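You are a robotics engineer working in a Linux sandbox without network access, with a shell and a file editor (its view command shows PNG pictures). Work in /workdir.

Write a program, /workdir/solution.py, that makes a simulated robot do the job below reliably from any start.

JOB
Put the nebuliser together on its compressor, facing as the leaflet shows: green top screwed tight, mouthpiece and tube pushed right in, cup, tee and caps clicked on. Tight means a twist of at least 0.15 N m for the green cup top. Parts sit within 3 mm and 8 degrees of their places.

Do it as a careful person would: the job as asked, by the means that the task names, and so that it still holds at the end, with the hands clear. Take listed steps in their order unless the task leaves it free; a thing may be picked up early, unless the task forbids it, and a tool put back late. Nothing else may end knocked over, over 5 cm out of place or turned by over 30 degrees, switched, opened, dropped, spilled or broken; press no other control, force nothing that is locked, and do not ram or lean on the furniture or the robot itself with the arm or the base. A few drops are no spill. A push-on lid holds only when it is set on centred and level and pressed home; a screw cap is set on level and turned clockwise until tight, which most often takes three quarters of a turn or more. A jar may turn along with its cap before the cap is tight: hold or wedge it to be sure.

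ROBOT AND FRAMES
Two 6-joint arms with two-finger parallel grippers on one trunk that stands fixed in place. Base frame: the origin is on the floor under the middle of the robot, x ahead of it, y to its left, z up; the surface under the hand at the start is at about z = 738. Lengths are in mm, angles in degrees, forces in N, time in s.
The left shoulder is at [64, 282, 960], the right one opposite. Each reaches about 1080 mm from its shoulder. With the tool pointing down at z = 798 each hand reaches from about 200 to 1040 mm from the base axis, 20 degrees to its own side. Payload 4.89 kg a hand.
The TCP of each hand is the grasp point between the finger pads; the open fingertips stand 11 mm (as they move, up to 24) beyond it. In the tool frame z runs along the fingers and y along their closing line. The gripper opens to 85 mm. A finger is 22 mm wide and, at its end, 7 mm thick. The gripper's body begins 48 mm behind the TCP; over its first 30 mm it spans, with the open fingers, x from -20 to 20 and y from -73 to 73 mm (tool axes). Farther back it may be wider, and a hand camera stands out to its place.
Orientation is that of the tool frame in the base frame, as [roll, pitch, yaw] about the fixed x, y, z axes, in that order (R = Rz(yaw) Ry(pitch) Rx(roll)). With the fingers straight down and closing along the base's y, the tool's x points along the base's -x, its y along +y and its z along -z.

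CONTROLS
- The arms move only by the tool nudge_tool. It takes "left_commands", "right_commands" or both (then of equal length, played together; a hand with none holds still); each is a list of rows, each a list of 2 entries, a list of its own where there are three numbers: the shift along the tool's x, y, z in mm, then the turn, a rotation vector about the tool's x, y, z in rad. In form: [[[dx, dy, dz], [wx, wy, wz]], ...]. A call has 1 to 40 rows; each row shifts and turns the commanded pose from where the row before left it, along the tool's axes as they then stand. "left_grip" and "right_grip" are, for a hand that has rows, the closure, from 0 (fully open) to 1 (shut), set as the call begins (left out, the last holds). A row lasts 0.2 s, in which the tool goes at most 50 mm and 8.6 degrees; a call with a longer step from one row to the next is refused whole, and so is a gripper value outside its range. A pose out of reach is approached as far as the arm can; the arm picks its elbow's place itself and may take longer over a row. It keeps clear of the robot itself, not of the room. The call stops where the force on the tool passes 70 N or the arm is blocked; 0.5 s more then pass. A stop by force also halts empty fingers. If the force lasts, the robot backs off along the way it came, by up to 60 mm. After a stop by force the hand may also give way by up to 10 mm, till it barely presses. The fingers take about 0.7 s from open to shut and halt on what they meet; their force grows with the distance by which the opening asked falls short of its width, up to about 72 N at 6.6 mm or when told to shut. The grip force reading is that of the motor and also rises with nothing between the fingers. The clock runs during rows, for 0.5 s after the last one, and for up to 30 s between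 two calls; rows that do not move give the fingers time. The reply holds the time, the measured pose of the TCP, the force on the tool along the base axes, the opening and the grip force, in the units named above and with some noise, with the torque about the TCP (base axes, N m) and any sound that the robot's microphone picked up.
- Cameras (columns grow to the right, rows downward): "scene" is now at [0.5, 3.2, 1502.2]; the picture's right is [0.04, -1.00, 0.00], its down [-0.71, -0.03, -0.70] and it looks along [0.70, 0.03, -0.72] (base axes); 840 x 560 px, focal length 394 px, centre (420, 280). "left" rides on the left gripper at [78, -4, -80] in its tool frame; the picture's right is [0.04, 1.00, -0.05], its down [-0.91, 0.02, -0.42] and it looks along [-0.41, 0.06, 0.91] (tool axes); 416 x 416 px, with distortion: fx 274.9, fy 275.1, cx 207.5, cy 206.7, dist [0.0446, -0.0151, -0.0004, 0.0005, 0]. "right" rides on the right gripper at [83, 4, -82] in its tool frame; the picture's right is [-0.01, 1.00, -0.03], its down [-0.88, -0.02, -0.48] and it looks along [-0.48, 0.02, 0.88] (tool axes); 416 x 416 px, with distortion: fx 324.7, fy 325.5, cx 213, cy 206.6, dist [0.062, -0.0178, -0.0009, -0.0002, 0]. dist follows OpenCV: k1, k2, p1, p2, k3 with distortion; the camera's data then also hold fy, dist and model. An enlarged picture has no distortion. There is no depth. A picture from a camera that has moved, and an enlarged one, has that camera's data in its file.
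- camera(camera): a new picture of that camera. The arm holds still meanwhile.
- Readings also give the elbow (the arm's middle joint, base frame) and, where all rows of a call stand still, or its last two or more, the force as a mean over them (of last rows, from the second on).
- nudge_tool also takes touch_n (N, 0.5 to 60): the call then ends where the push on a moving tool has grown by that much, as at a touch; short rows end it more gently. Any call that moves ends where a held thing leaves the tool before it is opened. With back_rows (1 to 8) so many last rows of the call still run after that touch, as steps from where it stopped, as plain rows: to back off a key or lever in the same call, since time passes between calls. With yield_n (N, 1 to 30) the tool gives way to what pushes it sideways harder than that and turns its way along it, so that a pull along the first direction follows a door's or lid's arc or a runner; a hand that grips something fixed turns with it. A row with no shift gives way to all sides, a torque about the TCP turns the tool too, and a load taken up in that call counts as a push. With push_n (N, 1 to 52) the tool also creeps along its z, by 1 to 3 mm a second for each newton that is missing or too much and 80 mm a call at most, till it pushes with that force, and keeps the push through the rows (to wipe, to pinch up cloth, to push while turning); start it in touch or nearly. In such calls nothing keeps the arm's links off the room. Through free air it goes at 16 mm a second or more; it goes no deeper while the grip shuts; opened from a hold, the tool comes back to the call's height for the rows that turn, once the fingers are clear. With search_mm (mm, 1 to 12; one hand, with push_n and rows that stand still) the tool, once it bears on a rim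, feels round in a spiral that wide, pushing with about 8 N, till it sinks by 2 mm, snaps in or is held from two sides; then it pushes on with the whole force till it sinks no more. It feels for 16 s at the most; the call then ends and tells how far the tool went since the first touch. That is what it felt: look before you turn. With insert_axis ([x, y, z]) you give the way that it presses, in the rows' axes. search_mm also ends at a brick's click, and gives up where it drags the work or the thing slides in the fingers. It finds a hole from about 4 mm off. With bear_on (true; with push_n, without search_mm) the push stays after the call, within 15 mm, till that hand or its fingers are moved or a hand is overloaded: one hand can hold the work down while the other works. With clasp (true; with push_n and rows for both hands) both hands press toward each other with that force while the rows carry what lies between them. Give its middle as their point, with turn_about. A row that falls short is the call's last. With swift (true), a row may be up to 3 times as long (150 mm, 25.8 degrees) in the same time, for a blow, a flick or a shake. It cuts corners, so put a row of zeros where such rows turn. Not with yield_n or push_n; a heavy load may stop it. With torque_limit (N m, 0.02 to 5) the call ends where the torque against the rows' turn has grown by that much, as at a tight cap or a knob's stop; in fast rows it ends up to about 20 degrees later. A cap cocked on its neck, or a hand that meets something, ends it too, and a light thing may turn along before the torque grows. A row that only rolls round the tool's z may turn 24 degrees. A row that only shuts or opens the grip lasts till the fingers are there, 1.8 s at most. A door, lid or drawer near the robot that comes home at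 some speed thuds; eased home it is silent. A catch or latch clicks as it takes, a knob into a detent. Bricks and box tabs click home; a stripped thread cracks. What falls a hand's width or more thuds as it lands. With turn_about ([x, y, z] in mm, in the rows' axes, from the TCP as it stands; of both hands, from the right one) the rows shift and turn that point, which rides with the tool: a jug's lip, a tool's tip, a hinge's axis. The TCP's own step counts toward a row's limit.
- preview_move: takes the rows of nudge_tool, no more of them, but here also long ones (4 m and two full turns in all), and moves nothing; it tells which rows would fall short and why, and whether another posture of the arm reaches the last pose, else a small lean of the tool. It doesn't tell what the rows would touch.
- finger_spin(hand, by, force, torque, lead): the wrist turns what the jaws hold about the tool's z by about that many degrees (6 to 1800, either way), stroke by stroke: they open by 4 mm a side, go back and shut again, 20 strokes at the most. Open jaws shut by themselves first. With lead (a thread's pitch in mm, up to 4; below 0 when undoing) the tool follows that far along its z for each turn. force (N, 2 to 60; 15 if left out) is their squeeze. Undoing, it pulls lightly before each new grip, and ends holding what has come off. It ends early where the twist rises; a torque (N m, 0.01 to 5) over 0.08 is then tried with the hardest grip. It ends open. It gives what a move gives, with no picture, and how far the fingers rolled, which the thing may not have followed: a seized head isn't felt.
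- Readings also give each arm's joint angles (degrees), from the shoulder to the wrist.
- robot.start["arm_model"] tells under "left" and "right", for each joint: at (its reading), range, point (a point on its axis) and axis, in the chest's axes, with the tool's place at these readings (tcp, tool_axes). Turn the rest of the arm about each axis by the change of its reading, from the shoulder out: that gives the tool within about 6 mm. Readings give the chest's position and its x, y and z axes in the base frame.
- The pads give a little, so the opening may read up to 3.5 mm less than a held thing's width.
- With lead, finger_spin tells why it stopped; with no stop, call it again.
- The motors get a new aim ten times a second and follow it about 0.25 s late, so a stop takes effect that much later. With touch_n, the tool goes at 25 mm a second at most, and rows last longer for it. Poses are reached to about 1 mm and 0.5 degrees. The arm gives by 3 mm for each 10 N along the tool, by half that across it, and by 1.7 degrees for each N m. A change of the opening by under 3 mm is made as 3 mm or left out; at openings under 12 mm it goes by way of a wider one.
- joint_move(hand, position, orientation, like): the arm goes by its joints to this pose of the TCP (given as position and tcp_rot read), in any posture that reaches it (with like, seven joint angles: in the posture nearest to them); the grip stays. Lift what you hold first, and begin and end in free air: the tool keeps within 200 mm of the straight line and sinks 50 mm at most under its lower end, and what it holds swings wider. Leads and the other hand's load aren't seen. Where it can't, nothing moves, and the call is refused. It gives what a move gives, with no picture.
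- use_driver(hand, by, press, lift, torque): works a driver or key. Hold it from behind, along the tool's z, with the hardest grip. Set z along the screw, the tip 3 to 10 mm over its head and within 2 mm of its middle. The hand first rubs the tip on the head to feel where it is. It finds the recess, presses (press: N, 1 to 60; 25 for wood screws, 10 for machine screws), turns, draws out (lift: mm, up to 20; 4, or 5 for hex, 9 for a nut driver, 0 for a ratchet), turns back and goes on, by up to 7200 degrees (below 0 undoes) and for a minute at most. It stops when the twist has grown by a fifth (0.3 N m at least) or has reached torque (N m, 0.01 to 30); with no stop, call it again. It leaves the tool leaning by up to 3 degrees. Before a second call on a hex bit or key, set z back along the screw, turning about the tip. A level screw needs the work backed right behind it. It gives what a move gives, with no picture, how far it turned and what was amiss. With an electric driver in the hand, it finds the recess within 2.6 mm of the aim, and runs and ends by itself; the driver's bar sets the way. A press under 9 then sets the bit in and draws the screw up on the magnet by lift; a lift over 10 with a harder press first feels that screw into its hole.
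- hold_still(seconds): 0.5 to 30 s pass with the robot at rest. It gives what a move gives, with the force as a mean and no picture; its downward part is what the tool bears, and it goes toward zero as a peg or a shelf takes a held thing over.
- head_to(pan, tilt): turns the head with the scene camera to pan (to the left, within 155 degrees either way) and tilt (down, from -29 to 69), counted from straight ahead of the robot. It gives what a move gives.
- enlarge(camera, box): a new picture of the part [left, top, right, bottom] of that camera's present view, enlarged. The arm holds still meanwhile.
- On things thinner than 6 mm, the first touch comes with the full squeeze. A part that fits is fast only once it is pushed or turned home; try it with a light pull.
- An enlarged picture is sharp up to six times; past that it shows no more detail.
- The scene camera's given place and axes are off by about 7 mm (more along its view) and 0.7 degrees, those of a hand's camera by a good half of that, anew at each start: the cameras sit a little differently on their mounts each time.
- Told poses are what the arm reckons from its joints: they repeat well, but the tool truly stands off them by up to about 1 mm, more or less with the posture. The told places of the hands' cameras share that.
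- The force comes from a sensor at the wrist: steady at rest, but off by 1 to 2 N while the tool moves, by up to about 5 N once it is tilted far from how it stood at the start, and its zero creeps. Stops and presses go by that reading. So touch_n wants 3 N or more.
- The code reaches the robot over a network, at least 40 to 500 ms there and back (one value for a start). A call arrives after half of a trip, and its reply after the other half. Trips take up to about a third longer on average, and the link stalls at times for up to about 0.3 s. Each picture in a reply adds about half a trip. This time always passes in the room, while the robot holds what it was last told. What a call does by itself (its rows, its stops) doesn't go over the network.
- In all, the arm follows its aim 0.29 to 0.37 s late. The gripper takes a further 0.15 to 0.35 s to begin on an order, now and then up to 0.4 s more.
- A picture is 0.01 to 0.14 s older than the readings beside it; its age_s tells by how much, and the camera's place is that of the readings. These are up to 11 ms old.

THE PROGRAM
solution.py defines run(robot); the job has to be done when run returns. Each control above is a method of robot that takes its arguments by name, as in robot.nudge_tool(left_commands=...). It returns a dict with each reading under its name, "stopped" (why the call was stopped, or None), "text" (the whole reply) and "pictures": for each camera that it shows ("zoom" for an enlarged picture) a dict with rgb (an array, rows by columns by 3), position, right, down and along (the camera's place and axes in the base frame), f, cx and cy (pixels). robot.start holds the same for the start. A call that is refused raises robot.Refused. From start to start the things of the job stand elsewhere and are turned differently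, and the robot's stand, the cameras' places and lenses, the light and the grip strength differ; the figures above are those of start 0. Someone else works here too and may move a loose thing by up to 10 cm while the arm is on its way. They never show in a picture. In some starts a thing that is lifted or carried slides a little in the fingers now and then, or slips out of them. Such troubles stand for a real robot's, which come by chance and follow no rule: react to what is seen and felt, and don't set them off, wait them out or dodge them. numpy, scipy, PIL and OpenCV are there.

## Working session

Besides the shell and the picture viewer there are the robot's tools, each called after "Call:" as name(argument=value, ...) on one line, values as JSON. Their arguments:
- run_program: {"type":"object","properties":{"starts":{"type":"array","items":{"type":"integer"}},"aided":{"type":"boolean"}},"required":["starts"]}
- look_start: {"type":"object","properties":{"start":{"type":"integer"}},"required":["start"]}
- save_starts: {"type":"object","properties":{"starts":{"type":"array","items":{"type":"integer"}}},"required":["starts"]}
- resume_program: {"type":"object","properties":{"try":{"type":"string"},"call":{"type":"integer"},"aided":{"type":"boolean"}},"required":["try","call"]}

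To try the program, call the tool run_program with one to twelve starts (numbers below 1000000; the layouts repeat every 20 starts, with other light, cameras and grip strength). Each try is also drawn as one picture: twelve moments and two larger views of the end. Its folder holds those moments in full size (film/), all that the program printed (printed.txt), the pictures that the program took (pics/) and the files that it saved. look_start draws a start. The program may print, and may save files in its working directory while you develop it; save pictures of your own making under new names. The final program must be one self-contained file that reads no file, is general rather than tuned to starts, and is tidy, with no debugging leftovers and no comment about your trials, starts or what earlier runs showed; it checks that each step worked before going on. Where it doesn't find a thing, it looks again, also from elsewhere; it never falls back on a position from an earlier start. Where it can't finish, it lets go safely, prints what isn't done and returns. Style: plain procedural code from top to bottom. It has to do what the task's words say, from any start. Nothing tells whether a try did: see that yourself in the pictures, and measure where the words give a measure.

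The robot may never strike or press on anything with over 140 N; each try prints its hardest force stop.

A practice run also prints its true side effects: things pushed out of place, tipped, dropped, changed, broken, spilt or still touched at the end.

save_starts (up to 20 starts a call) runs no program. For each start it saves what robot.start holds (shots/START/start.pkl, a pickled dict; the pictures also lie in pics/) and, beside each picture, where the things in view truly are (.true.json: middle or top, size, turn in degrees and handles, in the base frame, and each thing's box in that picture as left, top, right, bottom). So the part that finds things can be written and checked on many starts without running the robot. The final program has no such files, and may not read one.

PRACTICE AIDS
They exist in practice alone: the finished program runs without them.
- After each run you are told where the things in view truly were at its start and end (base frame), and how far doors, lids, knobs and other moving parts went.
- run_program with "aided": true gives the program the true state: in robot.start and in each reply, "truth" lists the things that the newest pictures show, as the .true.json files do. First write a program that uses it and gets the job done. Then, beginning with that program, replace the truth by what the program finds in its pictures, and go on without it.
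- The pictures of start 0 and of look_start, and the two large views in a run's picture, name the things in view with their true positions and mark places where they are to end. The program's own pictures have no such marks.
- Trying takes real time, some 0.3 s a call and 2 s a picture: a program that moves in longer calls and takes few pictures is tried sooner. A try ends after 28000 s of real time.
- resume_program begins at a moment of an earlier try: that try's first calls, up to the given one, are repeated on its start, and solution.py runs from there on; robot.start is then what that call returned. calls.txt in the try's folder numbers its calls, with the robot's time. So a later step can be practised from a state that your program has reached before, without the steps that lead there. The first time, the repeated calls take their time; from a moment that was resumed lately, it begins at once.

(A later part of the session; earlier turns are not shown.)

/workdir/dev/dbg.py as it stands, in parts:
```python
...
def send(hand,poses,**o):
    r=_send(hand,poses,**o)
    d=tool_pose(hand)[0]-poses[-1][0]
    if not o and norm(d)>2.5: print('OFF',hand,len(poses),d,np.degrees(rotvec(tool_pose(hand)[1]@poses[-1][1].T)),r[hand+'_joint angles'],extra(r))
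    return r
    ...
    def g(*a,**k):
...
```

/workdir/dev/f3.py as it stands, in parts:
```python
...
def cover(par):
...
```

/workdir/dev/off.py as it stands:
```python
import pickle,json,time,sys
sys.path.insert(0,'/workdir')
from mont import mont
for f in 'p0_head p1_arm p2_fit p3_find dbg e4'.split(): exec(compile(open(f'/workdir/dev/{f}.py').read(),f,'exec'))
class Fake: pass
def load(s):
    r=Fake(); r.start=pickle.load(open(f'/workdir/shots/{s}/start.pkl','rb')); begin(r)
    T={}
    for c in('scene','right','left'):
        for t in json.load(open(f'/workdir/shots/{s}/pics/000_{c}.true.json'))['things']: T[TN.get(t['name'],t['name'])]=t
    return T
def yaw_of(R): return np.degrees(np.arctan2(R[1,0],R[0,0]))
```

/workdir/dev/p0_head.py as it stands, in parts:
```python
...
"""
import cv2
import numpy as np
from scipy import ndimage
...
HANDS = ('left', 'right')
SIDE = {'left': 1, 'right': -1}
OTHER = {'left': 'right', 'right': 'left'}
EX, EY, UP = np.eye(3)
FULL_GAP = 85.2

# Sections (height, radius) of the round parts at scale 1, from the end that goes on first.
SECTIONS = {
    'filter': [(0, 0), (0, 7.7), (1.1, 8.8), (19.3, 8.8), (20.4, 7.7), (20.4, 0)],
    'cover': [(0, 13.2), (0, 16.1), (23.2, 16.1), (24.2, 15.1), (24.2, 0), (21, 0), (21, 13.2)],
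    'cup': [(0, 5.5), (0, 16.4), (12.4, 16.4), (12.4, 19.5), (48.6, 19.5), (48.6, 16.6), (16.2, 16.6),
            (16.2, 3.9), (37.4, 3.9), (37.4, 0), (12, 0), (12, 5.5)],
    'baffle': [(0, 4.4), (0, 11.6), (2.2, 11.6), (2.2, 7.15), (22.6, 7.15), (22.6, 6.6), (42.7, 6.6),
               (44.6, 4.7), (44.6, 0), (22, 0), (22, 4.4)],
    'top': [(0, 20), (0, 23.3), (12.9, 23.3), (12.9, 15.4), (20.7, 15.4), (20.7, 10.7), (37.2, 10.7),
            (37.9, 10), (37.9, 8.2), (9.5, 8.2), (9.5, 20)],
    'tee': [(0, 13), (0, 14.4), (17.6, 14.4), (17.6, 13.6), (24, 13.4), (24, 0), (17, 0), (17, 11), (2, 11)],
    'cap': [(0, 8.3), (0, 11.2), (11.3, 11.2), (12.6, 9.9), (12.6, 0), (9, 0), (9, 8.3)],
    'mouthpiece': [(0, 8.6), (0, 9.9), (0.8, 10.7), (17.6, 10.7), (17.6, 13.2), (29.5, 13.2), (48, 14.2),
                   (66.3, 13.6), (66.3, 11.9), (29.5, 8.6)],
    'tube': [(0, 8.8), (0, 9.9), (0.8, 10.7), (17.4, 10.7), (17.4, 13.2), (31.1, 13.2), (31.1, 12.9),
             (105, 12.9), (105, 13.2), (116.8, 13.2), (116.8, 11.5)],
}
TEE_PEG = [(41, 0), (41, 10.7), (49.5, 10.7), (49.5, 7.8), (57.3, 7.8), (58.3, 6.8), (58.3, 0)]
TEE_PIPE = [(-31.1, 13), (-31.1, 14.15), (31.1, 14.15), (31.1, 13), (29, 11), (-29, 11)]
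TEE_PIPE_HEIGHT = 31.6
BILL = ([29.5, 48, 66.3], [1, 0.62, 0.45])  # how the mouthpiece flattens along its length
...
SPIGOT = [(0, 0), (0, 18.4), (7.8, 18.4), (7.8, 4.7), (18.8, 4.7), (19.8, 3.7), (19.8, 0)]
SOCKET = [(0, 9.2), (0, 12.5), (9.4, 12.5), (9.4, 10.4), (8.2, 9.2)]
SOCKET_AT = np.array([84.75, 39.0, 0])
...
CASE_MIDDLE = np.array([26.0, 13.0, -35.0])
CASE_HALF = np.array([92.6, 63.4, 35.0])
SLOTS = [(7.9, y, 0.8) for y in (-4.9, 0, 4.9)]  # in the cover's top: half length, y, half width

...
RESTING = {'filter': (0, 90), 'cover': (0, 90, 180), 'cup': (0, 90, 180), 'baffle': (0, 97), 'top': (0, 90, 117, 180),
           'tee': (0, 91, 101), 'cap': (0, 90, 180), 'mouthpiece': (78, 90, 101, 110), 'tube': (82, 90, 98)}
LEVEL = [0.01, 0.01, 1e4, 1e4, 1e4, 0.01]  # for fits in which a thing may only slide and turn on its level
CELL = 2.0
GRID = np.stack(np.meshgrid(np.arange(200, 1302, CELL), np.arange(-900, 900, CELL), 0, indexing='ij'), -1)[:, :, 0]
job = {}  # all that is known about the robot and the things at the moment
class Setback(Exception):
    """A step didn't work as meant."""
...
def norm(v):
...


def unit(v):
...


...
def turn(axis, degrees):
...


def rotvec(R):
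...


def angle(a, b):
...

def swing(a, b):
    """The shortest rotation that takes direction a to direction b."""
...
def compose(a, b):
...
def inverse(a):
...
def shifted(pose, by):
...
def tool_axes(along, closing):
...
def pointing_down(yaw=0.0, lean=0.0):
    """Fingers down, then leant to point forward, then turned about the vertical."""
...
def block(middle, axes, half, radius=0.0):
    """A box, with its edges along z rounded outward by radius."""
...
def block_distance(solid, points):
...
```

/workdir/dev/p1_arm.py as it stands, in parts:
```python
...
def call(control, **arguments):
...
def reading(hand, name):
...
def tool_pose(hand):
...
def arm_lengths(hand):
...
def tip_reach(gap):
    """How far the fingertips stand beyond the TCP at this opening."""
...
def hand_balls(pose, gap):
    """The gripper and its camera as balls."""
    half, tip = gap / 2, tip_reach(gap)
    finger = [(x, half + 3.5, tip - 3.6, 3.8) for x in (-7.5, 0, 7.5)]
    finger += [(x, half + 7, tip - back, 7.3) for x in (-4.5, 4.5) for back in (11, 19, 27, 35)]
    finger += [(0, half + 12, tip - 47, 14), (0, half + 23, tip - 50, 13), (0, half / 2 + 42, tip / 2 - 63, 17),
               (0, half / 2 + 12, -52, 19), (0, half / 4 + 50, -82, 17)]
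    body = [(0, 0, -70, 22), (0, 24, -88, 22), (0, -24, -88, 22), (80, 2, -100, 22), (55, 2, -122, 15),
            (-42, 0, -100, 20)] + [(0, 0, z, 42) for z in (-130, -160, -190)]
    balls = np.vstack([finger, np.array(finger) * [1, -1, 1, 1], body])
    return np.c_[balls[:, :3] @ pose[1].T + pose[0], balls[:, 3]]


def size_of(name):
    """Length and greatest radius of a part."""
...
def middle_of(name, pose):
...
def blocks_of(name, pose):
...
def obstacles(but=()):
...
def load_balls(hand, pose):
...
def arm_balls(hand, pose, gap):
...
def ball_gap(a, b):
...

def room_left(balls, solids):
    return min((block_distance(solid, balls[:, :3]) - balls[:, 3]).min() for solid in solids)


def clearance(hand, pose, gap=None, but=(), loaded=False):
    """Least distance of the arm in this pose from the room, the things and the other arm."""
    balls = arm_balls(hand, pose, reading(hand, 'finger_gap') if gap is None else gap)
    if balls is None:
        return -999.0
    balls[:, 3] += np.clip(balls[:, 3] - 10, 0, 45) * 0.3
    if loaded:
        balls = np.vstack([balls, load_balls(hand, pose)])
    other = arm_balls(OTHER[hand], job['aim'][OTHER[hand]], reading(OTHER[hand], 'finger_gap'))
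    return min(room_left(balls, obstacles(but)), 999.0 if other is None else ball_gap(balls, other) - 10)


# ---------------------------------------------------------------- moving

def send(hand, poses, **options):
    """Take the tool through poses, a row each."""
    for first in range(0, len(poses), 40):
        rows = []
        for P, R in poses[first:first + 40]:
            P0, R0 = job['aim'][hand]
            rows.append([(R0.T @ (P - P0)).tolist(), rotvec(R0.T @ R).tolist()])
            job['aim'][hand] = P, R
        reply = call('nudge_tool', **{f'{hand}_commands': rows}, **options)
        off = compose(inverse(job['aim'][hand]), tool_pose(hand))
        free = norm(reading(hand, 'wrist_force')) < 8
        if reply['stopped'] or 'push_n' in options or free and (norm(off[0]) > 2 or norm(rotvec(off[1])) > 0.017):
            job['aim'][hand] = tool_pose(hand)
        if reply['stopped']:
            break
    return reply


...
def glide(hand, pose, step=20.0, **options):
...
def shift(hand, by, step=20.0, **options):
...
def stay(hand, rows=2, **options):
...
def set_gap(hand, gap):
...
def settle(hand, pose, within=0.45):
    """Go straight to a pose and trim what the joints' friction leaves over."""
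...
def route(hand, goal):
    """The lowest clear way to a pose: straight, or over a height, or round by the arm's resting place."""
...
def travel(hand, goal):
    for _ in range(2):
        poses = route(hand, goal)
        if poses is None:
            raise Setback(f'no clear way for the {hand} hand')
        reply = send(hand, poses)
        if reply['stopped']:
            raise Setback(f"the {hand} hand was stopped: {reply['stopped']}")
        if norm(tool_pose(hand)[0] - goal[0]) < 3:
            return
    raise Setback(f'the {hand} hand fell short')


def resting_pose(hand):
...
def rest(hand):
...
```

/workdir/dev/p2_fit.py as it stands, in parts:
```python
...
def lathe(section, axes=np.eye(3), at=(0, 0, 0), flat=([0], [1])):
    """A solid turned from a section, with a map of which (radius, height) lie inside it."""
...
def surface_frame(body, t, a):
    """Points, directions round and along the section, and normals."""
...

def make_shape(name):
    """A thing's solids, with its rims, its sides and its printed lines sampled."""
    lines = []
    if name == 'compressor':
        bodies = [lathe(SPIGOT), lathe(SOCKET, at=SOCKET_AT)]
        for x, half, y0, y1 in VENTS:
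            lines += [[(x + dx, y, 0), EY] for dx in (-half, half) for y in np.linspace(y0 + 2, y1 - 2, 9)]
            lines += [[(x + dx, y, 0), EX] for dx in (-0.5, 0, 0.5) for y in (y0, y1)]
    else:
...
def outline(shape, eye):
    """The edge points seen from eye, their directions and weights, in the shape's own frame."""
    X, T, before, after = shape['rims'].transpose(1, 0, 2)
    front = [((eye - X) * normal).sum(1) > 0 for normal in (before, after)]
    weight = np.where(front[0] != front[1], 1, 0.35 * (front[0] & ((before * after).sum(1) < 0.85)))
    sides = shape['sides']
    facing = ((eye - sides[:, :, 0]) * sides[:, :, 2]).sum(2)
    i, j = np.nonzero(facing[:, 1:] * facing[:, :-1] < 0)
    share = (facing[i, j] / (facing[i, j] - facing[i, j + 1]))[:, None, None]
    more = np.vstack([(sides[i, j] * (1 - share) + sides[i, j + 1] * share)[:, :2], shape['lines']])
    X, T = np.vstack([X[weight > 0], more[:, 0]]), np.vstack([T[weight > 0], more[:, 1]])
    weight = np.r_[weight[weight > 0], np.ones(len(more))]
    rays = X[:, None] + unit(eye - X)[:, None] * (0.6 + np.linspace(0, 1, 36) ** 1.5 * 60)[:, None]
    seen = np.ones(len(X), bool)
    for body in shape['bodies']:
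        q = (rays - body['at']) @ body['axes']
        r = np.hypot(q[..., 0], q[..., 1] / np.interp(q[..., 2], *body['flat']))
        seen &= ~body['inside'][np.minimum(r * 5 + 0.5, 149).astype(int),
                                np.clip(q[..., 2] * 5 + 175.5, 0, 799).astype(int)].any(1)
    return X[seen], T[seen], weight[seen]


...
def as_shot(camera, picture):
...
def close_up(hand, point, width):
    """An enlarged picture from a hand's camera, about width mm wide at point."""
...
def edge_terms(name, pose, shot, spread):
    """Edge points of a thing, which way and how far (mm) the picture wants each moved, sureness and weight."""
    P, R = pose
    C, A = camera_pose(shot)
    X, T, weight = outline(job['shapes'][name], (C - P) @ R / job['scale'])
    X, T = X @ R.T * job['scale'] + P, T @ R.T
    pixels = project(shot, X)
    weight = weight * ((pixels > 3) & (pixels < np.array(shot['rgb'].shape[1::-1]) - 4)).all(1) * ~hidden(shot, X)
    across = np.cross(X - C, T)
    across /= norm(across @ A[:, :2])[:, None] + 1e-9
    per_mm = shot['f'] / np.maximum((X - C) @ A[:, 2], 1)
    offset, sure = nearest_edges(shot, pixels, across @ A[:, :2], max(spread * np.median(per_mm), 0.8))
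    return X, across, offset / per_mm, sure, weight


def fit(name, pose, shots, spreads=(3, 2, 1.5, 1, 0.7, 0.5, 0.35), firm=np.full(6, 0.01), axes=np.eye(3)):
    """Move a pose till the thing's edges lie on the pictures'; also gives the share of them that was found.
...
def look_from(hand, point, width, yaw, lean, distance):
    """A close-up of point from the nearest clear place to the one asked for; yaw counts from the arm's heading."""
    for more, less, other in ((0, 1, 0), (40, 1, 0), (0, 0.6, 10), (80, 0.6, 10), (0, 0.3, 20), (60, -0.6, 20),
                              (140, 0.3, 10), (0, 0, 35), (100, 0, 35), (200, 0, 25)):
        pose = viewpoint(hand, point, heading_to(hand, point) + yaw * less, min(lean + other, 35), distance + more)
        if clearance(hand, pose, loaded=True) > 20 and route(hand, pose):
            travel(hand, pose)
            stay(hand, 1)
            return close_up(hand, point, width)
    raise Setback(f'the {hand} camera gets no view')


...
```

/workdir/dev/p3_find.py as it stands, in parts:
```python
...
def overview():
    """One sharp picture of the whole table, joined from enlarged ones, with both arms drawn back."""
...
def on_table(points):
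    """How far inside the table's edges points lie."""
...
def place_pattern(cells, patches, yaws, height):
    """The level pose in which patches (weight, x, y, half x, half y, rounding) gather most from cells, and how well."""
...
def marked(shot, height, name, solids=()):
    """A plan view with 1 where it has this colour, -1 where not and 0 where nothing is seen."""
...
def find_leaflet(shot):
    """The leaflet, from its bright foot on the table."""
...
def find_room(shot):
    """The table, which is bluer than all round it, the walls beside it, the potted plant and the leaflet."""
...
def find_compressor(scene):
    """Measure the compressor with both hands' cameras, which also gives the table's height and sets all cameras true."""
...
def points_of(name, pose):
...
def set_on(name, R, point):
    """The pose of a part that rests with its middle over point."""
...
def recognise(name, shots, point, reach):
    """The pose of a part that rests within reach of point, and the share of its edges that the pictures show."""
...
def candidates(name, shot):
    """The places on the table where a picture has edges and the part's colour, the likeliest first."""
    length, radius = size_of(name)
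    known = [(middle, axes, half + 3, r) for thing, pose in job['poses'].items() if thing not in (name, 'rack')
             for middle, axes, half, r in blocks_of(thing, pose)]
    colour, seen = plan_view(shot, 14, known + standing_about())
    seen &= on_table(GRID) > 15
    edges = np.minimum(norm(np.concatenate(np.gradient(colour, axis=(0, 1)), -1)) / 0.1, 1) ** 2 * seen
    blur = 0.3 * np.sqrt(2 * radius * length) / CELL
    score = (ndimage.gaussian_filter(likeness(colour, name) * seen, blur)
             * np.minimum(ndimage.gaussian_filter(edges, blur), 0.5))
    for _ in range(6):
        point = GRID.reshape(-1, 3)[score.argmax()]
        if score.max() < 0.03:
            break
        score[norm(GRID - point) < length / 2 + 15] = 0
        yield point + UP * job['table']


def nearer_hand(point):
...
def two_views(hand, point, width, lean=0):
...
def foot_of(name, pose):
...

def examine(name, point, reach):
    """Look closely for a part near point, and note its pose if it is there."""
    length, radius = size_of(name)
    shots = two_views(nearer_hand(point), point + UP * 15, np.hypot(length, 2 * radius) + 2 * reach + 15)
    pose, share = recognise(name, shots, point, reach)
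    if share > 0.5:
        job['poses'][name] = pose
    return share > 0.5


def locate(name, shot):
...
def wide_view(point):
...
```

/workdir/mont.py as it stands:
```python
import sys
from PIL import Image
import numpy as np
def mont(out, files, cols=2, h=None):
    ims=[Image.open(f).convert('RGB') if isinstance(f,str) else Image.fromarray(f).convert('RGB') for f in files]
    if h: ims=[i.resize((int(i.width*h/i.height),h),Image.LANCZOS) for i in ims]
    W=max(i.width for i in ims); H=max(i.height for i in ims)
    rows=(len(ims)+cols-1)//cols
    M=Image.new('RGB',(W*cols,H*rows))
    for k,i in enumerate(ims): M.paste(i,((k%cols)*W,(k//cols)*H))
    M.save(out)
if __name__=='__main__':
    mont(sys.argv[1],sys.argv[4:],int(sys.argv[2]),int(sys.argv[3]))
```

```bash
cd /workdir && cat > ed.py <<'E'
def rep(p,*pairs):
    p='/workdir/dev/'+p+'.py'; s=open(p).read()
    for a,b in zip(pairs[::2],pairs[1::2]):
        assert s.count(a)==1,(s.count(a),a); s=s.replace(a,b)
    open(p,'w').write(s)
def fn(p,name,new):
    import re
    p='/workdir/dev/'+p+'.py'; s=open(p).read(); a=s.index('\ndef '+name+'(')+1
    m=re.search(r'\n\n\n(?=\S|$)',s[a:]); b=a+m.end() if m else len(s)
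    open(p,'w').write(s[:a]+(new.strip('\n')+'\n\n\n' if new else '')+s[b:])
E
python3 - <<'E'
from ed import *
rep('p0_head',"""FULL_GAP = 85.2
""","""FULL_GAP = 85.2

# The steps in order. For each part: the height of its seat over the compressor's top, how far it slides on,
# and how much of that way may be left when a light push is stopped.
SEATS = {'filter': (0, 9.4, 2.5), 'cover': (0, 20.4, 3.5), 'cup': (8.4, 11.4, 3.5), 'baffle': (25.6, 31.4, 2.5),
         'top': (48.2, 22, 6), 'tee': (69, 17.1, 3.5), 'cap': (118.5, 8.8, 3.5),
         'mouthpiece': (100.6, 17.5, 12), 'tube': (100.6, 17.5, 12)}
SIDEWAYS = {'mouthpiece': -1, 'tube': 1}  # which way they point along the compressor
CLICKING = ('cover', 'cup', 'tee', 'cap')
FACING = ('cover', 'tee', 'mouthpiece')  # the others may sit turned any way
TIGHT = 0.4  # N m

# How a part may be held: closing line (None for any across its axis), width, and the ends of the line to cover.
HOLDS = {'filter': [(None, 17.6, UP, UP * 19.3)], 'cover': [(None, 32.2, UP * 3, UP * 23)],
         'cup': [(None, 39, UP * 12.4, UP * 44)], 'baffle': [(None, 13.2, UP * 20, UP * 42.7)],
         'top': [(None, 46.6, UP * 0, UP * 12.9)], 'cap': [(None, 22.4, UP * 0, UP * 11.3)],
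         'tee': [(EY, 28.6, UP * 3, UP * 25), (EX, 62.2, UP * 19, UP * 44), (UP, 58.3, [-7, 0, 29], [7, 0, 29])],
         'mouthpiece': [(EX, 27.4, UP * 22, UP * 54)], 'tube': [(None, 26, UP * 24, UP * 84)]}
SUNK = {'filter': 9.4, 'baffle': 31.4}  # how much of a seated part the fingers can't get at
""","""SLOTS = [""","""RACK_HALF = np.array([73.0, 53.5, 1.5])
RACK_PEGS = [(-29.5, 46), (-29.5, 14.5), (34.5, 46), (34.5, 14.5), (-20.3, -13.5), (-20.3, -44.5)]
RACK_HEIGHT = 16.6
RACK_BAR = (np.array([-58.5, -29, 6]), np.array([3.2, 10, 6]))
SLOTS = [""","""CELL = 2.0""","""PINCHED = [0.1, 1, 30, 3, 3, 1]  # likewise, in the tool's axes, for a thing that the fingers have just closed on
CELL = 2.0""")
rep('p1_arm',"""    length, radius = size_of(name)
    solids =""","""    if name == 'rack':
        pieces = [(UP * RACK_HALF, RACK_HALF), RACK_BAR]
        pieces += [((x, y, RACK_HEIGHT / 2), (3, 1.6, RACK_HEIGHT / 2)) for x, y in RACK_PEGS]
        return [block(P + R @ middle * s, R, np.array(half) * s) for middle, half in pieces]
    length, radius = size_of(name)
    solids =""")
fn('p1_arm','room_left','''
def room_left(points, solids):
    """The distance of each point from the nearest of the blocks."""
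    middle, axes, half, radius = map(np.array, zip(*solids))
    return block_distance((middle[:, None], axes, half[:, None], radius[:, None]), points).min(0)
''')
fn('p1_arm','clearance','''
def clearance(hand, pose, gap=None, but=(), loaded=False):
    """Least distance of the arm in this pose from the room, the things and the other arm."""
    balls = arm_balls(hand, pose, reading(hand, 'finger_gap') if gap is None else gap)
    if balls is None:
        return -999.0
    balls[:, 3] += np.clip(balls[:, 3] - 10, 0, 45) * 0.3
    over_table = (balls[:, 2] - balls[:, 3])[balls[:, 3] > 10].min() - job['table']
    if loaded:
        balls = np.vstack([balls, load_balls(hand, pose)])
    other = arm_balls(OTHER[hand], job['aim'][OTHER[hand]], reading(OTHER[hand], 'finger_gap'))
    return min(over_table, (room_left(balls[:, :3], obstacles(but)) - balls[:, 3]).min(),
               999.0 if other is None else ball_gap(balls, other) - 10)
''')
rep('p1_arm',"(80, 2, -100, 22)","(80, 0, -100, 25)",
"""        free = norm(reading(hand, 'wrist_force')) < 8
        if reply['stopped'] or 'push_n' in options or free and (norm(off[0]) > 2 or norm(rotvec(off[1])) > 0.017):
            job['aim'][hand] = tool_pose(hand)
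""","""        astray = norm(reading(hand, 'wrist_force')) < 7 and (norm(off[0]) > 5 or norm(rotvec(off[1])) > 0.1)
        if reply['stopped'] or 'push_n' in options or astray:
            job['aim'][hand] = tool_pose(hand)
        if job['held'][hand] and 'left the tool' in (reply['stopped'] or ''):
            name, job['held'][hand] = job['held'][hand][0], None
            raise Setback(f'the {name} slipped out of the fingers')
""","goal[0]) < 3:","goal[0]) < 5:")
fn('p1_arm','ease','''
def backed(pose, by):
    return shifted(pose, -pose[1][:, 2] * by)


def tare(hand):
    stay(hand, 3)
    job['tare'][hand] = reading(hand, 'wrist_force'), reading(hand, 'wrist_torque')


def felt(hand):
    return reading(hand, 'wrist_force') - job['tare'][hand][0]


def ease(hand):
    """Give way till the tool hardly presses."""
    for _ in range(5):
        force, z = felt(hand), job['aim'][hand][1][:, 2]
        if norm(force) < 2.5:
            break
        shift(hand, 0.16 * force + 0.2 * z * (force @ z), 4)
    job['aim'][hand] = tool_pose(hand)


def advance(hand, goal, way, most, beyond):
    """Push toward a pose in small steps, yielding sideways, up to a force or a click; gives how far short it ends."""
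    snaps = job['snaps']
    for _ in range(60):
        short, force = (goal[0] - tool_pose(hand)[0]) @ way, felt(hand)
        if short < -beyond or -force @ way > most or job['snaps'] > snaps:
            break
        aside = force - way * (force @ way)
        shift(hand, way * 1.5 + 0.08 * aside * (norm(aside) > 2))
    return short
''')
fn('p2_fit','make_shape','''
def local_seat(name):
    """Where a part belongs in the compressor's frame, at scale 1."""
    place = UP * SEATS[name][0] + (SOCKET_AT if name in ('filter', 'cover') else 0)
    if name in SIDEWAYS:
        return place + EX * SIDEWAYS[name] * 13.6, tool_axes(EX * SIDEWAYS[name], UP)
    return place, np.eye(3)


def frame_lines(middle, half, step):
    """Points and directions along the sides of a level rectangle."""
    return [[middle + along * t + across * half * side, along] for along, across in ((EX, EY), (EY, EX))
            for side in (1, -1) for t in np.arange(0.8 - along @ half, along @ half - 0.5, step)]


def bodies_of(name):
    if name == 'compressor':
        return [lathe(SPIGOT), lathe(SOCKET, at=SOCKET_AT)] + [
            dict(body, at=P + R @ body['at'], axes=R @ body['axes'])
            for part in job['done'] for P, R in [local_seat(part)] for body in bodies_of(part)]
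    if name == 'rack':
        peg = [(3, 0), (3, 3), (RACK_HEIGHT, 3), (RACK_HEIGHT, 0)]
        return [lathe(peg, at=(x, y, 0), flat=([0], [0.6])) for x, y in RACK_PEGS]
    if name == 'tee':
        return [lathe(SECTIONS[name]), lathe(TEE_PEG), lathe(TEE_PIPE, np.eye(3)[:, [1, 2, 0]], UP * TEE_PIPE_HEIGHT)]
    return [lathe(SECTIONS[name], flat=BILL) if name == 'mouthpiece' else lathe(SECTIONS[name])]


def make_shape(name):
    """A thing's solids, with their rims and sides and its straight edges sampled; the compressor's has what is on it."""
    bodies = bodies_of(name)
    lines = [point for middle, half in FRAMES.get(name, []) for point in frame_lines(np.array(middle), np.array(half), 2)]
    rims, sides = [], []
    for body in bodies:
        section = body['section']
        for i, (z, r) in enumerate(section[:-1]):
            a = np.linspace(0, 2 * np.pi, int(5 * r), endpoint=False)
            rims.append(np.stack([*surface_frame(body, i, a)[:2], surface_frame(body, i - 0.02, a)[3],
                                  surface_frame(body, i + 0.02, a)[3]], 1))
            n = int(abs(section[i + 1, 0] - z) / 1.25)
            if n > 1 and r > 0:
                X, _, along, normal = surface_frame(body, i + (np.arange(n)[:, None] + 0.5) / n,
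                                                    np.linspace(0, 2 * np.pi, 49))
                sides.append(np.stack([X, along, normal], 2))
    return {'bodies': bodies, 'rims': np.vstack(rims), 'sides': np.vstack(sides),
            'lines': np.array(lines, float).reshape(-1, 2, 3)}


def in_sight(shape, X, eye):
    """Which points the shape's solids leave in sight from eye."""
    way = 0.6 + np.arange(0, 2 if len(shape['bodies']) > 3 else 1, 1 / 35) ** 1.5 * 60
    rays = X[:, None] + unit(eye - X)[:, None] * way[:, None]
    seen = np.ones(len(X), bool)
    for body in shape['bodies']:
        q = (rays[seen] - body['at']) @ body['axes']
        r = np.hypot(q[..., 0], q[..., 1] / np.interp(q[..., 2], *body['flat']))
        seen[seen] = ~body['inside'][np.minimum(r * 5 + 0.5, 149).astype(int),
                                     np.clip(q[..., 2] * 5 + 175.5, 0, 799).astype(int)].any(1)
    return seen
''')
s=open('dev/p2_fit.py').read(); a=s.index("    rays = X[:, None] + unit(eye - X)[:, None] * (0.6"); b=s.index("    return X[seen], T[seen]")
open('dev/p2_fit.py','w').write(s[:a]+"    seen = in_sight(shape, X, eye)\n"+s[b:])
rep('p2_fit',"""    across = np.cross(X - C, T)
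""","""    if name in SEATS and P[2] > job['table'] + 60:
        Q, B = job['poses']['compressor']
        weight = weight * in_sight(job['shapes']['compressor'], (X - Q) @ B / job['scale'], (C - Q) @ B / job['scale'])
    across = np.cross(X - C, T)
""","seen[seen] =","seen[seen.copy()] =")
s=open('dev/p0_head.py').read()
import re
s=re.sub(r'VENTS = .*\n','',s)
s=re.sub(r'SLOTS = .*\n','''
# Level rectangles (middle, half size) that show as edges: vents, slots, and the rack's plate and bar.
FRAMES = {'compressor': [((-42.5 + 7.8 * i, 48.75, 0), (1.4, 12.65, 0)) for i in range(8)],
          'cover': [((0, y, 24.2), (7.9, 0.8, 0)) for y in (-4.9, 0, 4.9)],
          'rack': [(UP * 2 * RACK_HALF, RACK_HALF), (RACK_BAR[0] + UP * RACK_BAR[1], RACK_BAR[1])]}
''',s)
open('dev/p0_head.py','w').write(s)
rep('p3_find',"""    if share > 0.5:
        job['poses'][name] = pose
""","""    if share > 0.5:
        job['poses'][name] = straightened(name, pose)
""","def examine(",'''def straightened(name, pose):
    """A nearly upright pose made quite so."""
    axis = pose[1][:, 2]
    if abs(axis[2]) < 0.996:
        return pose
    R = swing(axis, UP * np.sign(axis[2])) @ pose[1]
    return middle_of(name, pose) - middle_of(name, (0, R)), R


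def examine(''')
E
cat >> dev/p3_find.py <<'E'
def find_rack(scene):
    a, b = RACK_HALF[:2] * job['scale']
    patches = [(2, 0, 0, a, b, 0), (-1, 0, 0, a + 10, b + 10, 0)]
    (P, R), match = place_pattern(marked(scene, 3, 'rack') * (on_table(GRID) > 30), patches, range(0, 180, 2), 0)
    if match < 0.25:
        return
    shots = two_views(nearer_hand(P), P, 220)
    guesses = [(P + UP * lift, R @ turn(UP, yaw)) for yaw, lift in ((0, 0), (180, 0), (0, RACK_HEIGHT - 3))]
    spreads = (12, 12, 8, 8, 5, 5, 3, 2, 1, 0.7, 0.5)
    (P, R), _ = max((fit('rack', pose, shots, spreads, LEVEL) for pose in guesses), key=lambda result: result[1])
    job['poses']['rack'] = (P + UP * 3, R @ turn(EX, 180)) if P[2] > job['table'] + 5 else (P, R)


def lookouts():
    """Places to look down on for what the head doesn't see: round the compressor, then all over the table."""
    middle, (P, R) = blocks_of('compressor', job['poses']['compressor'])[0][0], job['table top'][:2]
    return ([middle + turn(UP, a) @ EX * 130 for a in (0, 90, -90)]
            + [P + R @ [x, y, 0] for x in (120, -180) for y in (0, 330, -330)])


def take_stock(scene):
    """Find each loose part, or make sure that it still lies where it did."""
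    missing = []
    for name in (name for name in COLOURS if name in SEATS and name not in job['done']):
        if name in job['poses']:
            point = foot_of(name, job['poses'][name])
            if started(name) or recognise(name, [scene], point, 20)[1] > 0.55 or examine(name, point, 18):
                continue
            del job['poses'][name]
        if not locate(name, scene):
            missing.append(name)
    for point in lookouts():
        if missing:
            with suppress(Setback):
                shot = wide_view(point)
                missing = [name for name in missing if not locate(name, shot)]
    for name in missing:
        examine(name, compose(job['poses']['compressor'], (CASE_MIDDLE * [1, 1, 0], np.eye(3)))[0], 85)


def follow_compressor(hand):
    """Measure the compressor anew from where the hand is, and move what sits on it along."""
    old = job['poses']['compressor']
    shot = close_up(hand, old[0] + old[1] @ [25, 20, 25], 210)
    shot['balls'] = np.vstack([shot['balls'], load_balls(hand, tool_pose(hand))])
    new, share = max((fit('compressor', old, [shot], coarse + (1, 0.7, 0.5, 0.4), LEVEL)
                      for coarse in ((), (6, 6, 5, 4, 3, 2, 1.5))), key=lambda result: result[1])
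    job['measured'] = share > 0.33
    if not job['measured']:
        raise Setback('the compressor is not where it was')
    for name in ['compressor'] + [name for name in SEATS if started(name)]:
        job['poses'][name] = compose(new, compose(inverse(old), job['poses'][name]))


def seat_of(name):
    P, R = local_seat(name)
    return compose(job['poses']['compressor'], (P * job['scale'], R))


def started(name):
    """Whether a part sits on its seat, at least part of the way."""
    if name not in job['poses']:
        return False
    P, R = compose(inverse(seat_of(name)), job['poses'][name])
    return norm(P[:2]) < 4 and -12 < P[2] < SEATS[name][1] - 2 and angle(R[:, 2], UP) < 9


E
cat > dev/p4_hand.py <<'E'
# ---------------------------------------------------------------- choosing a grip

def lean_of(R):
    return angle(R[:, 2], -UP)


def strain(hand, pose):
    """How awkward a pose is for an arm."""
    away = (pose[0] - job['arm'][hand]['base']) * [1, 1, 0]
    return 0.2 * lean_of(pose[1]) + 0.015 * angle(pose[1][:, 1], np.cross(UP, away)) + 0.01 * norm(away)


def grips(name):
    """Ways to close the fingers on a part as it lies: the tool's axes, the width and the points to cover."""
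    P, R = job['poses'][name]
    for closing, width, a, b in HOLDS[name]:
        stretch = P + np.linspace(a, b, 25) @ R.T * job['scale']
        across = unit(np.cross(R[:, 2], UP + EX * 0.01)) if closing is None else R @ closing
        for y, roll, lean in product((across, -across), range(-90, 90, 15) if closing is None else [0],
                                     (0, 12, -12, 24, -24, 35, -35, 45, -45, 55, -55)):
            T = turn(R[:, 2], roll) @ turn(y, lean) @ tool_axes(y * y[2] - UP, y)
            if lean_of(T) < 57 and abs(T[2, 1]) < 0.55:
                yield T, width * job['scale'], stretch


def bites(T, width, stretch, floors):
    """Places for the fingertips that stay above the floors (normal, level), with their merit, the best first."""
    length, along, z = norm(stretch[-1] - stretch[0]), unit(stretch[-1] - stretch[0]), T[:, 2]
    middle = stretch.mean(0)
    stations = np.arange(-(length // 6) - 1, length // 6 + 2) * 3
    tips = (middle + stations[:, None, None] * along + np.array([[7.5], [5], [2.5]]) * z).reshape(-1, 3)
    for up, level in floors:
        lacking = level + 1.8 + 11 * abs(T[:, 0] @ up) + (width / 2 + 12) * abs(T[:, 1] @ up) - tips @ up
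        tips -= z * np.maximum(lacking, 0)[:, None] / max(-z @ up, 0.1)
    q = (stretch - tips[:, None]) @ T
    inset = np.minimum(14 - np.abs(q[..., 0]), np.minimum(-q[..., 2], 37 + q[..., 2]))
    hold = np.clip(inset / 6, 0, 1).mean(1) * length
    merits = 10 * np.log(np.clip(hold, 0.1, 19)) - 0.1 * norm(tips - middle)
    distinct = {tuple(np.round(tips[i])): (merits[i], tips[i]) for i in np.argsort(-merits) if hold[i] > 1.2}
    return list(distinct.values())


def room_for(hand, name, pose, gap, but=()):
    """The clearance of the hand at a part and on its ways in and out, as far as it matters."""
    room = 8
    for there in (pose, backed(pose, 20), backed(pose, 50), shifted(pose, UP * 25), shifted(pose, UP * 60)):
        room = min(room, clearance(hand, there, gap, (name, 'table') + but))
        if room < 1:
            break
    return room


def plan(name, goals, seating):
    """The best way (hand, grasp, width, goal) to take a part to one of the poses that goals(tool axes) gives."""
    pose = job['poses'][name]
    points, options = points_of(name, pose), []
    most_lean = 57 if not seating else 2 if name == 'top' else 26
    under = tuple(part for part in job['done'] if seating and name not in SIDEWAYS and
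                  norm((seat_of(part)[0] - seat_of(name)[0])[:2]) < 5)
    for T, width, stretch in grips(name):
        ends = [(goal, (goal[0], goal[1] @ pose[1].T @ T)) for goal in goals(T)]
        ends = [(goal, tool) for goal, tool in ends if lean_of(tool[1]) < most_lean]
        if not ends:
            continue
        up = pose[1] @ ends[0][0][1][2]
        floors = [(UP, points[:, 2].min())]
        if not seating or name not in SIDEWAYS:
            floors.append((up, (points @ up).min() + seating * SUNK.get(name, 0) * job['scale']))
        places = bites(T, width, stretch, floors)[:30 if name in SIDEWAYS else 2]
        for hand in HANDS:
            easiest = sorted(ends, key=lambda end: strain(hand, end[1]))[:12]
            cost = strain(hand, (pose[0], T)) + strain(hand, easiest[0][1])
            options += [(merit - cost, hand, backed((tip, T), tip_reach(width)), width, easiest) for merit, tip in places]
    best, best_merit = None, -np.inf
    for merit, hand, grasp, width, ends in sorted(options, key=lambda option: -option[0]):
        if merit <= best_merit:
            break
        room = room_for(hand, name, grasp, width + 10)
        merit -= 1.5 * (8 - room)
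        for goal, _ in ends if room >= 1 and merit > best_merit else []:
            if room_for(hand, name, compose(goal, compose(inverse(pose), grasp)), width + 10, under) >= 1:
                best, best_merit = (hand, grasp, width, goal), merit
                break
    return best


def free_spot(name, near):
    """A roomy place on the table that both hands reach well."""
    spots = GRID[::10, ::10].reshape(-1, 3) + UP * job['table']
    room = np.minimum(room_left(spots + UP * 10, obstacles((name, 'table'))), 130) + np.minimum(on_table(spots), 170)
    return spots[np.argmax(room - 0.3 * norm(spots[:, :2] - [540, np.clip(near[1], -150, 150)]))]


def laid_down(name, R, T, tip, spot):
    """Poses on spot for a part now turned R in a tool turned T, with its axis tip degrees from upright."""
    heading = unit((R[:, 2] - 0.01 * T[:, 2]) * [1, 1, 0] + EX * 1e-6)
    R = swing(R[:, 2], UP * np.cos(np.radians(tip)) + heading * np.sin(np.radians(tip))) @ R
    P = set_on(name, R, spot)[0] - spot
    return [compose((spot, turn(UP, yaw)), (P, R)) for yaw in range(0, 360, 30)]


def resting_tip(name, R):
    tip = min(RESTING[name], key=lambda tip: abs(tip - angle(R[:, 2], UP)))
    return {'mouthpiece': 101, 'tube': 90}.get(name, tip)


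def plan_seating(name):
    P, R = seat_of(name)
    seats = [(P, R @ turn(UP, a)) for a in range(0, 360, 180 if name in FACING else 15)]
    return plan(name, lambda T: seats, True)


def plan_transfer(name):
    """A way to put a part on a free spot, nearer to the attitude of its seat if that can be done."""
    P, R = job['poses'][name]
    spot, tip = free_spot(name, P), resting_tip(name, R)
    for new_tip in [tip] if name in SIDEWAYS else [90 if tip > 110 else 0, tip]:
        way = plan(name, lambda T: laid_down(name, R, T, new_tip, spot), False)
        if way:
            return way
    raise Setback(f'no hand can get at the {name}')


# ---------------------------------------------------------------- handling

def see_again(hand, name, pose, firm, spreads=(1.5, 1, 0.7, 0.5, 0.35)):
    """Fit a part in one close-up from where the hand is."""
    length, radius = size_of(name)
    stay(hand, 1)
    shot = close_up(hand, middle_of(name, pose), np.hypot(length, 2 * radius) + 30)
    return fit(name, pose, [shot], spreads, firm, np.eye(3) if firm is LEVEL else tool_pose(hand)[1])


def close_on(hand, name, grasp, width):
    """Feel the way in from just behind a grasp, and close the fingers there."""
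    tare(hand)
    glide(hand, backed(grasp, 2), 5, touch_n=5)
    if norm(felt(hand)) < 5 and norm(tool_pose(hand)[0] - grasp[0]) < 6:
        settle(hand, grasp)
        set_gap(hand, width - (6.5 if name in SIDEWAYS else 5.5))
        if -4 < reading(hand, 'finger_gap') - width < 2.5:
            return
        set_gap(hand, width + 10)
    glide(hand, backed(grasp, 50))
    raise Setback(f'the fingers got no hold of the {name}')


def take(name, hand, grasp, width):
    """Take hold of a part, and measure how it sits in the fingers."""
    rest(OTHER[hand])
    set_gap(hand, width + 10)
    travel(hand, backed(grasp, 50))
    pose = job['poses'].pop(name)
    seen, share = see_again(hand, name, pose, LEVEL)
    if share < 0.4:
        raise Setback(f'the {name} is not where it was')
    close_on(hand, name, shifted(grasp, middle_of(name, seen) - middle_of(name, pose)), width)
    seen, share = see_again(hand, name, seen, LEVEL if abs(pose[1][2, 2]) > 0.996 else PINCHED)
    job['held'][hand] = name, compose(inverse(tool_pose(hand)), seen)


def has_slid(hand):
    """Whether the held part has shifted in the fingers; if so, its place in them is taken anew."""
    name, in_hand = job['held'][hand]
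    stay(hand, 1)
    pose = compose(tool_pose(hand), in_hand)
    seen, share = see_again(hand, name, pose, PINCHED)
    if share > 0.38 and norm(seen[0] - pose[0]) < 1 and angle(seen[1][:, 2], pose[1][:, 2]) < 3:
        return False
    seen, share = see_again(hand, name, pose, [0.1, 30, 0.3, 30, 0.3, 30], (4, 4, 3, 3, 2, 2, 1.5, 1, 0.7, 0.5, 0.35))
    job['held'][hand] = name, compose(inverse(tool_pose(hand)), seen)
    return True


def tool_for(hand, goal):
    return compose(goal, inverse(job['held'][hand][1]))


def let_go(hand):
    ease(hand)
    if job['held'][hand]:
        name, in_hand = job['held'][hand]
        job['poses'][name], job['held'][hand] = compose(tool_pose(hand), in_hand), None
    set_gap(hand, reading(hand, 'finger_gap') + 11)
    glide(hand, backed(job['aim'][hand], 50), 12)


def set_down(hand, goal):
    """Set the held part on the table by touch, and see how it has come to rest."""
    name = job['held'][hand][0]
    travel(hand, shifted(tool_for(hand, goal), UP * 30))
    has_slid(hand)
    glide(hand, shifted(tool_for(hand, goal), UP * 6))
    tare(hand)
    advance(hand, tool_for(hand, goal), -UP, 2.5, 5)
    let_go(hand)
    if not examine(name, foot_of(name, goal), 15):
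        del job['poses'][name]
        raise Setback(f'the {name} did not stay where it was put')


def put_aside(hand):
    name, in_hand = job['held'][hand]
    P, R = compose(tool_pose(hand), in_hand)
    goals = laid_down(name, R, tool_pose(hand)[1], resting_tip(name, R), free_spot(name, P))
    set_down(hand, max(goals, key=lambda goal: 5 * room_for(hand, name, tool_for(hand, goal), None)
                       - strain(hand, tool_for(hand, goal))))


def bring(name, fussy):
    """Get a part into a hand, over the table if it has to be turned, and hold it just before its seat."""
    for _ in range(5):
        for hand in HANDS:
            rest(hand)
        way = plan_seating(name)
        hand, grasp, width, goal = way or plan_transfer(name)
        take(name, hand, grasp, width)
        shift(hand, UP * 40, 10)
        if way:
            break
        set_down(hand, goal)
    else:
        raise Setback(f'the {name} could not be turned the right way')
    facing = seat_of(name)[1].T @ goal[1]
    before = UP * (SEATS[name][1] * job['scale'] + 4), facing
    out = goal[1][:, 2] * (15 if name in SIDEWAYS else 50)
    travel(hand, shifted(tool_for(hand, compose(seat_of(name), before)), out))
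    if has_slid(hand) and fussy:
        raise Setback(f'the {name} slid in the fingers')
    if name not in SIDEWAYS:
        follow_compressor(hand)
    settle(hand, tool_for(hand, compose(seat_of(name), before)))
    tare(hand)
    return hand


def way_home(hand):
    """The tool's pose with the held part slid right home, and the direction of that."""
    name, in_hand = job['held'][hand]
    way = -seat_of(name)[1][:, 2]
    return shifted(tool_pose(hand), way * ((seat_of(name)[0] - compose(tool_pose(hand), in_hand)[0]) @ way)), way


def slide_on(hand):
    """Slide the held part onto its seat with a light push, feeling round if it lands on a rim."""
    name = job['held'][hand][0]
    start, (home, way), left_over = job['aim'][hand], way_home(hand), SEATS[name][2]
    most = 15 if name in SIDEWAYS else 7
    short = advance(hand, home, way, most, 5)
    if short > left_over:
        ease(hand)
        stay(hand, 5, push_n=most + 2, search_mm=5, insert_axis=(way @ home[1]).tolist())
        short = advance(hand, home, way, 2 * most, 5)
    if short > left_over or short < -5 and name not in SIDEWAYS:
        ease(hand)
        glide(hand, shifted(start, -way * 15), 4)
        raise Setback(f'the {name} did not slide onto its seat')


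def press(name):
    """Press a part home with the fingertips, till it clicks if it is of that kind."""
    gap = 28 * job['scale'] if name == 'cup' else 2
    height = size_of(name)[0] + tip_reach(gap)
    short = max(job['poses'][name][0][2] - seat_of(name)[0][2], 0)
    poses = [(hand, (seat_of(name)[0] + UP * height, pointing_down(yaw))) for hand in HANDS for yaw in range(-90, 91, 30)]
    hand, home = max(poses, key=lambda option: min(clearance(*option, gap, tuple(job['poses'])), 10) - strain(*option)
                     - 0.05 * norm(option[1][0] - job['aim'][option[0]][0]))
    rest(OTHER[hand])
    travel(hand, backed(home, short + 30))
    set_gap(hand, gap)
    settle(hand, backed(home, short + 2))
    tare(hand)
    advance(hand, home, -UP, 56 if name in CLICKING else 10, 6)
    ease(hand)
    shift(hand, UP * 40)


def twist(hand):
    return (reading(hand, 'wrist_torque') - job['tare'][hand][1])[2]


def roll(hand, degrees, step, **options):
    P, R = job['aim'][hand]
    angles = np.linspace(0, degrees, int(abs(degrees) / step) + 1)[1:]
    return send(hand, [(P, R @ turn(UP, a)) for a in angles] + [(P, R @ turn(UP, degrees))] * 2, **options)


def screw(hand):
    """Turn the held top clockwise, stroke by stroke, till it is down and tight."""
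    width = reading(hand, 'finger_gap')
    for _ in range(36):
        if -SIDE[hand] * reading(hand, 'joint angles')[6] > 90:
            ease(hand)
            set_gap(hand, width + 12)
            roll(hand, -180, 20)
            set_gap(hand, width - 6)
        if not roll(hand, 30, 2.5, push_n=7, torque_limit=0.2)['stopped'] and twist(hand) < 0.15:
            continue
        hardest = twist(hand)
        for _ in range(10):
            if hardest < TIGHT:
                roll(hand, 1, 1)
                hardest = max(hardest, twist(hand))
        if hardest > 0.22:
            if way_home(hand)[0][0][2] > tool_pose(hand)[0][2] - 2:
                return
            roll(hand, -60, 6)
    let_go(hand)
    raise Setback('the top did not get tight')


def brace(hand, pushing):
    """Hold the cup from the side, clear of the pushing hand, so that the compressor can't slide or tip."""
    width = HOLDS['cup'][0][1] * job['scale']
    point = job['poses']['compressor'][0] + UP * 29.5 * job['scale']
    other = arm_balls(pushing, way_home(pushing)[0], 40)
    grasps = [backed((point, pointing_down(yaw, lean)), tip_reach(width) - 8)
              for yaw in range(0, 360, 15) for lean in (68, 80)]
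    grasps = [grasp for grasp in grasps if room_for(hand, 'cup', grasp, width + 10, ('top',)) > 3]
    grasps.sort(key=lambda grasp: strain(hand, grasp) - 0.3 * min(ball_gap(arm_balls(hand, grasp, width), other), 40))
    set_gap(hand, width + 10)
    for grasp in grasps:
        if route(hand, backed(grasp, 50)):
            travel(hand, backed(grasp, 50))
            close_on(hand, 'cup', grasp, width)
            return True
    return False


def push_in(hand, again):
    """Push the held part right into the tee while the other hand holds against it."""
    braced = brace(OTHER[hand], hand)
    try:
        if not again:
            slide_on(hand)
        advance(hand, *way_home(hand), 36 if again else 24, 10)
        ease(hand)
    finally:
        if braced:
            let_go(OTHER[hand])
            rest(OTHER[hand])


def inspect(name):
    """See that a part sits in its place."""
    length, radius = size_of(name)
    point = middle_of(name, seat_of(name))
    hand = min(HANDS, key=lambda hand: norm(job['aim'][hand][0] - point))
    shots = two_views(hand, point, np.hypot(length, 2 * radius) + 40, 10)
    follow_compressor(hand)
    pose, share = max((fit(name, shifted(job['poses'][name], by), shots) for by in
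                       (0, seat_of(name)[0] - job['poses'][name][0])), key=lambda result: result[1])
    if share < 0.4:
        del job['poses'][name]
        raise Setback(f'the {name} is not seen on its seat')
    job['poses'][name] = straightened(name, pose)
    P, R = compose(inverse(seat_of(name)), pose)
    if P[2] > 1.3 or norm(middle_of(name, pose) - middle_of(name, seat_of(name))) > 2.5 or angle(R[:, 2], UP) > 6:
        raise Setback(f'the {name} is not right home')


E
cat > dev/p5_run.py <<'E'
# ---------------------------------------------------------------- the job

def begin(robot):
    job.clear()
    job.update({'robot': robot, 'readings': robot.start, 'scale': 1.0, 'table': 738.0, 'measured': False, 'snaps': 0,
                'poses': {}, 'done': [], 'held': dict.fromkeys(HANDS), 'tare': {}, 'table colour': {},
                'camera error': {camera: np.zeros(6) for camera in HANDS + ('scene',)}})
    job['table top'] = block(EX * 600, np.eye(3), [200, 350, 2000])
    job['room'] = {'table': block(UP * (job['table'] - 50), np.eye(3), [1500, 1500, 50])}
    job['shapes'] = {name: make_shape(name) for name in [*SEATS, 'compressor', 'rack']}
    job['arm'] = {hand: arm_lengths(hand) for hand in HANDS}
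    job['aim'] = {hand: tool_pose(hand) for hand in HANDS}
    job['lens'] = {camera: as_shot(camera, picture) for camera, picture in robot.start['pictures'].items()}
    job['mount'] = {hand: compose(inverse(tool_pose(hand)), job['lens'][hand]['told']) for hand in HANDS}


def survey():
    """Empty the hands and see where everything is."""
    for hand in HANDS:
        if job['held'][hand]:
            put_aside(hand)
    scene = overview()
    if not job['measured']:
        find_room(scene)
        find_compressor(scene)
        find_room(scene)
        if 'leaflet' in job['room']:
            middle, axes, half, _ = job['room']['leaflet']
            find_leaflet(wide_view(middle - axes[:, 2] * half[2] - EX * 40))
        find_rack(scene)
        job['poses'].update({name: seat_of(name) for name in job['done']})
        job['measured'] = True
    take_stock(scene)


def put_on(name, fussy):
    snaps, again = job['snaps'], started(name)
    if name == 'top' or name in SIDEWAYS:
        if again:
            way = plan(name, lambda T: [job['poses'][name]], True)
            if not way:
                raise Setback(f'no hand can get at the {name}')
            take(name, *way[:3])
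        hand = way[0] if again else bring(name, fussy)
        if name in SIDEWAYS:
            push_in(hand, again)
        else:
            slide_on(hand)
            screw(hand)
        let_go(hand)
    else:
        if not again:
            hand = bring(name, fussy)
            slide_on(hand)
            let_go(hand)
        if again or name in CLICKING and job['snaps'] == snaps:
            press(name)
    inspect(name)
    job['done'].append(name)
    job['shapes']['compressor'] = make_shape('compressor')


def run(robot):
    begin(robot)
    call('head_to', pan=0, tilt=48)
    for name in SEATS:
        for attempt in range(8):
            try:
                if attempt or not job['measured']:
                    survey()
                if name not in job['poses']:
                    raise Setback(f'the {name} is not found')
                put_on(name, attempt < 3)
                break
            except (Setback, robot.Refused) as setback:
                print(f'{name}: {setback}')
        if name not in job['done']:
            break
    for hand in HANDS:
        with suppress(Setback, robot.Refused):
            if job['held'][hand]:
                put_aside(hand)
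        with suppress(Setback, robot.Refused):
            rest(hand)
    left = [name for name in SEATS if name not in job['done']]
    print('Not put on: ' + ', '.join(left) if left else 'The nebuliser is put together.')
E
python3 - <<'E'
from ed import *
rep('p0_head','import cv2\n','from contextlib import suppress\nfrom itertools import product\n\nimport cv2\n')
rep('off',"'p0_head p1_arm p2_fit p3_find dbg e4'","'p0_head p1_arm p2_fit p3_find p4_hand p5_run dbg'")
E
cat > /tmp/t3.py <<'E'
exec(open('/workdir/dev/off.py').read())
for s in (0,6):
    load(s); job.update(pickle.load(open(f'runs/016_start{s}/job.pkl','rb'))); job['aim']={h:resting_pose(h) for h in HANDS}
    job['poses']['rack']={0:(np.array([851,-331,738.]),turn(UP,-94)),6:(np.array([757,-362,748.]),turn(UP,-119))}[s]
    for n in SEATS:
        job['poses'][n]=straightened(n,job['poses'][n])
        for k in range(3):
            t=time.time(); w=plan_seating(n); h,g,wd,goal=w or plan_transfer(n)
            ih=compose(inverse(job['poses'][n]),backed(g,-tip_reach(wd)))
            print(s,n,'seat' if w else 'transfer',h,'lean %.0f -> %.0f'%(lean_of(g[1]),lean_of(goal[1]@ih[1])),'tip',ih[0].round(1),'room %.1f'%room_for(h,n,g,wd+10),'%.1fs'%(time.time()-t))
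            job['poses'][n]=goal
            if w: break
        job['done'].append(n)
E
python3 /tmp/t3.py
```

```text
0 filter seat left lean 0 -> 0 tip [-0.   0.  11.1] room 8.0 0.6s
0 cover seat right lean 0 -> 0 tip [0.  0.  1.8] room 8.0 0.1s
0 cup transfer right lean 37 -> 55 tip [ 0.8 -3.  21.5] room 6.5 0.3s
0 cup seat left lean 0 -> 0 tip [-0.   0.  19.2] room 8.0 0.6s
0 baffle seat left lean 0 -> 0 tip [-0.   0.  31.6] room 8.0 0.6s
0 top seat left lean 0 -> 0 tip [-0.   0.   1.8] room 8.0 0.3s
0 tee transfer left lean 0 -> 0 tip [ 0.  -7.4 31.3] room 8.0 0.2s
0 tee transfer left lean 0 -> 0 tip [-0.  -7.4 31.3] room 8.0 0.2s
0 tee transfer left lean 0 -> 0 tip [ 0.  -7.4 31.3] room 8.0 0.2s
0 cap seat right lean 0 -> 0 tip [-0.  -0.   1.8] room 8.0 0.6s
0 mouthpiece seat right lean 16 -> 5 tip [ 0.  -5.  36.5] room 7.2 0.1s
0 tube seat right lean 0 -> 1 tip [ 0.2 -7.5 51.2] room 8.0 0.1s
6 filter seat left lean 12 -> 12 tip [ 1.  -0.6 13.1] room 8.0 0.6s
6 cover seat right lean 0 -> 0 tip [0. 0. 2.] room 8.0 0.1s
6 cup transfer left lean 0 -> 0 tip [ 0.  -7.5 27. ] room 8.0 0.5s
6 cup transfer left lean 35 -> 55 tip [-0.  -6.1 25.8] room 8.0 0.2s
6 cup seat right lean 0 -> 0 tip [ 0.  -0.  19.1] room 8.0 0.6s
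6 baffle seat right lean 0 -> 0 tip [-0.  -0.  31.9] room 8.0 0.6s
6 top seat right lean 0 -> 0 tip [-0.  -0.   1.8] room 8.0 0.3s
6 tee transfer left lean 0 -> 1 tip [-0.  -7.4 31.6] room 8.0 0.2s
6 tee transfer left lean 55 -> 46 tip [ 0.  -4.9 19.5] room 6.0 0.1s
6 tee seat right lean 0 -> 0 tip [ 0.  -0.   1.8] room 8.0 0.0s
6 cap seat right lean 0 -> 0 tip [-0.  -0.   1.8] room 8.0 0.6s
6 mouthpiece seat right lean 0 -> 1 tip [ 0.  -7.5 45.3] room 8.0 0.1s
6 tube seat right lean 0 -> 3 tip [ 0.2 -7.5 52.2] room 8.0 0.1s
```

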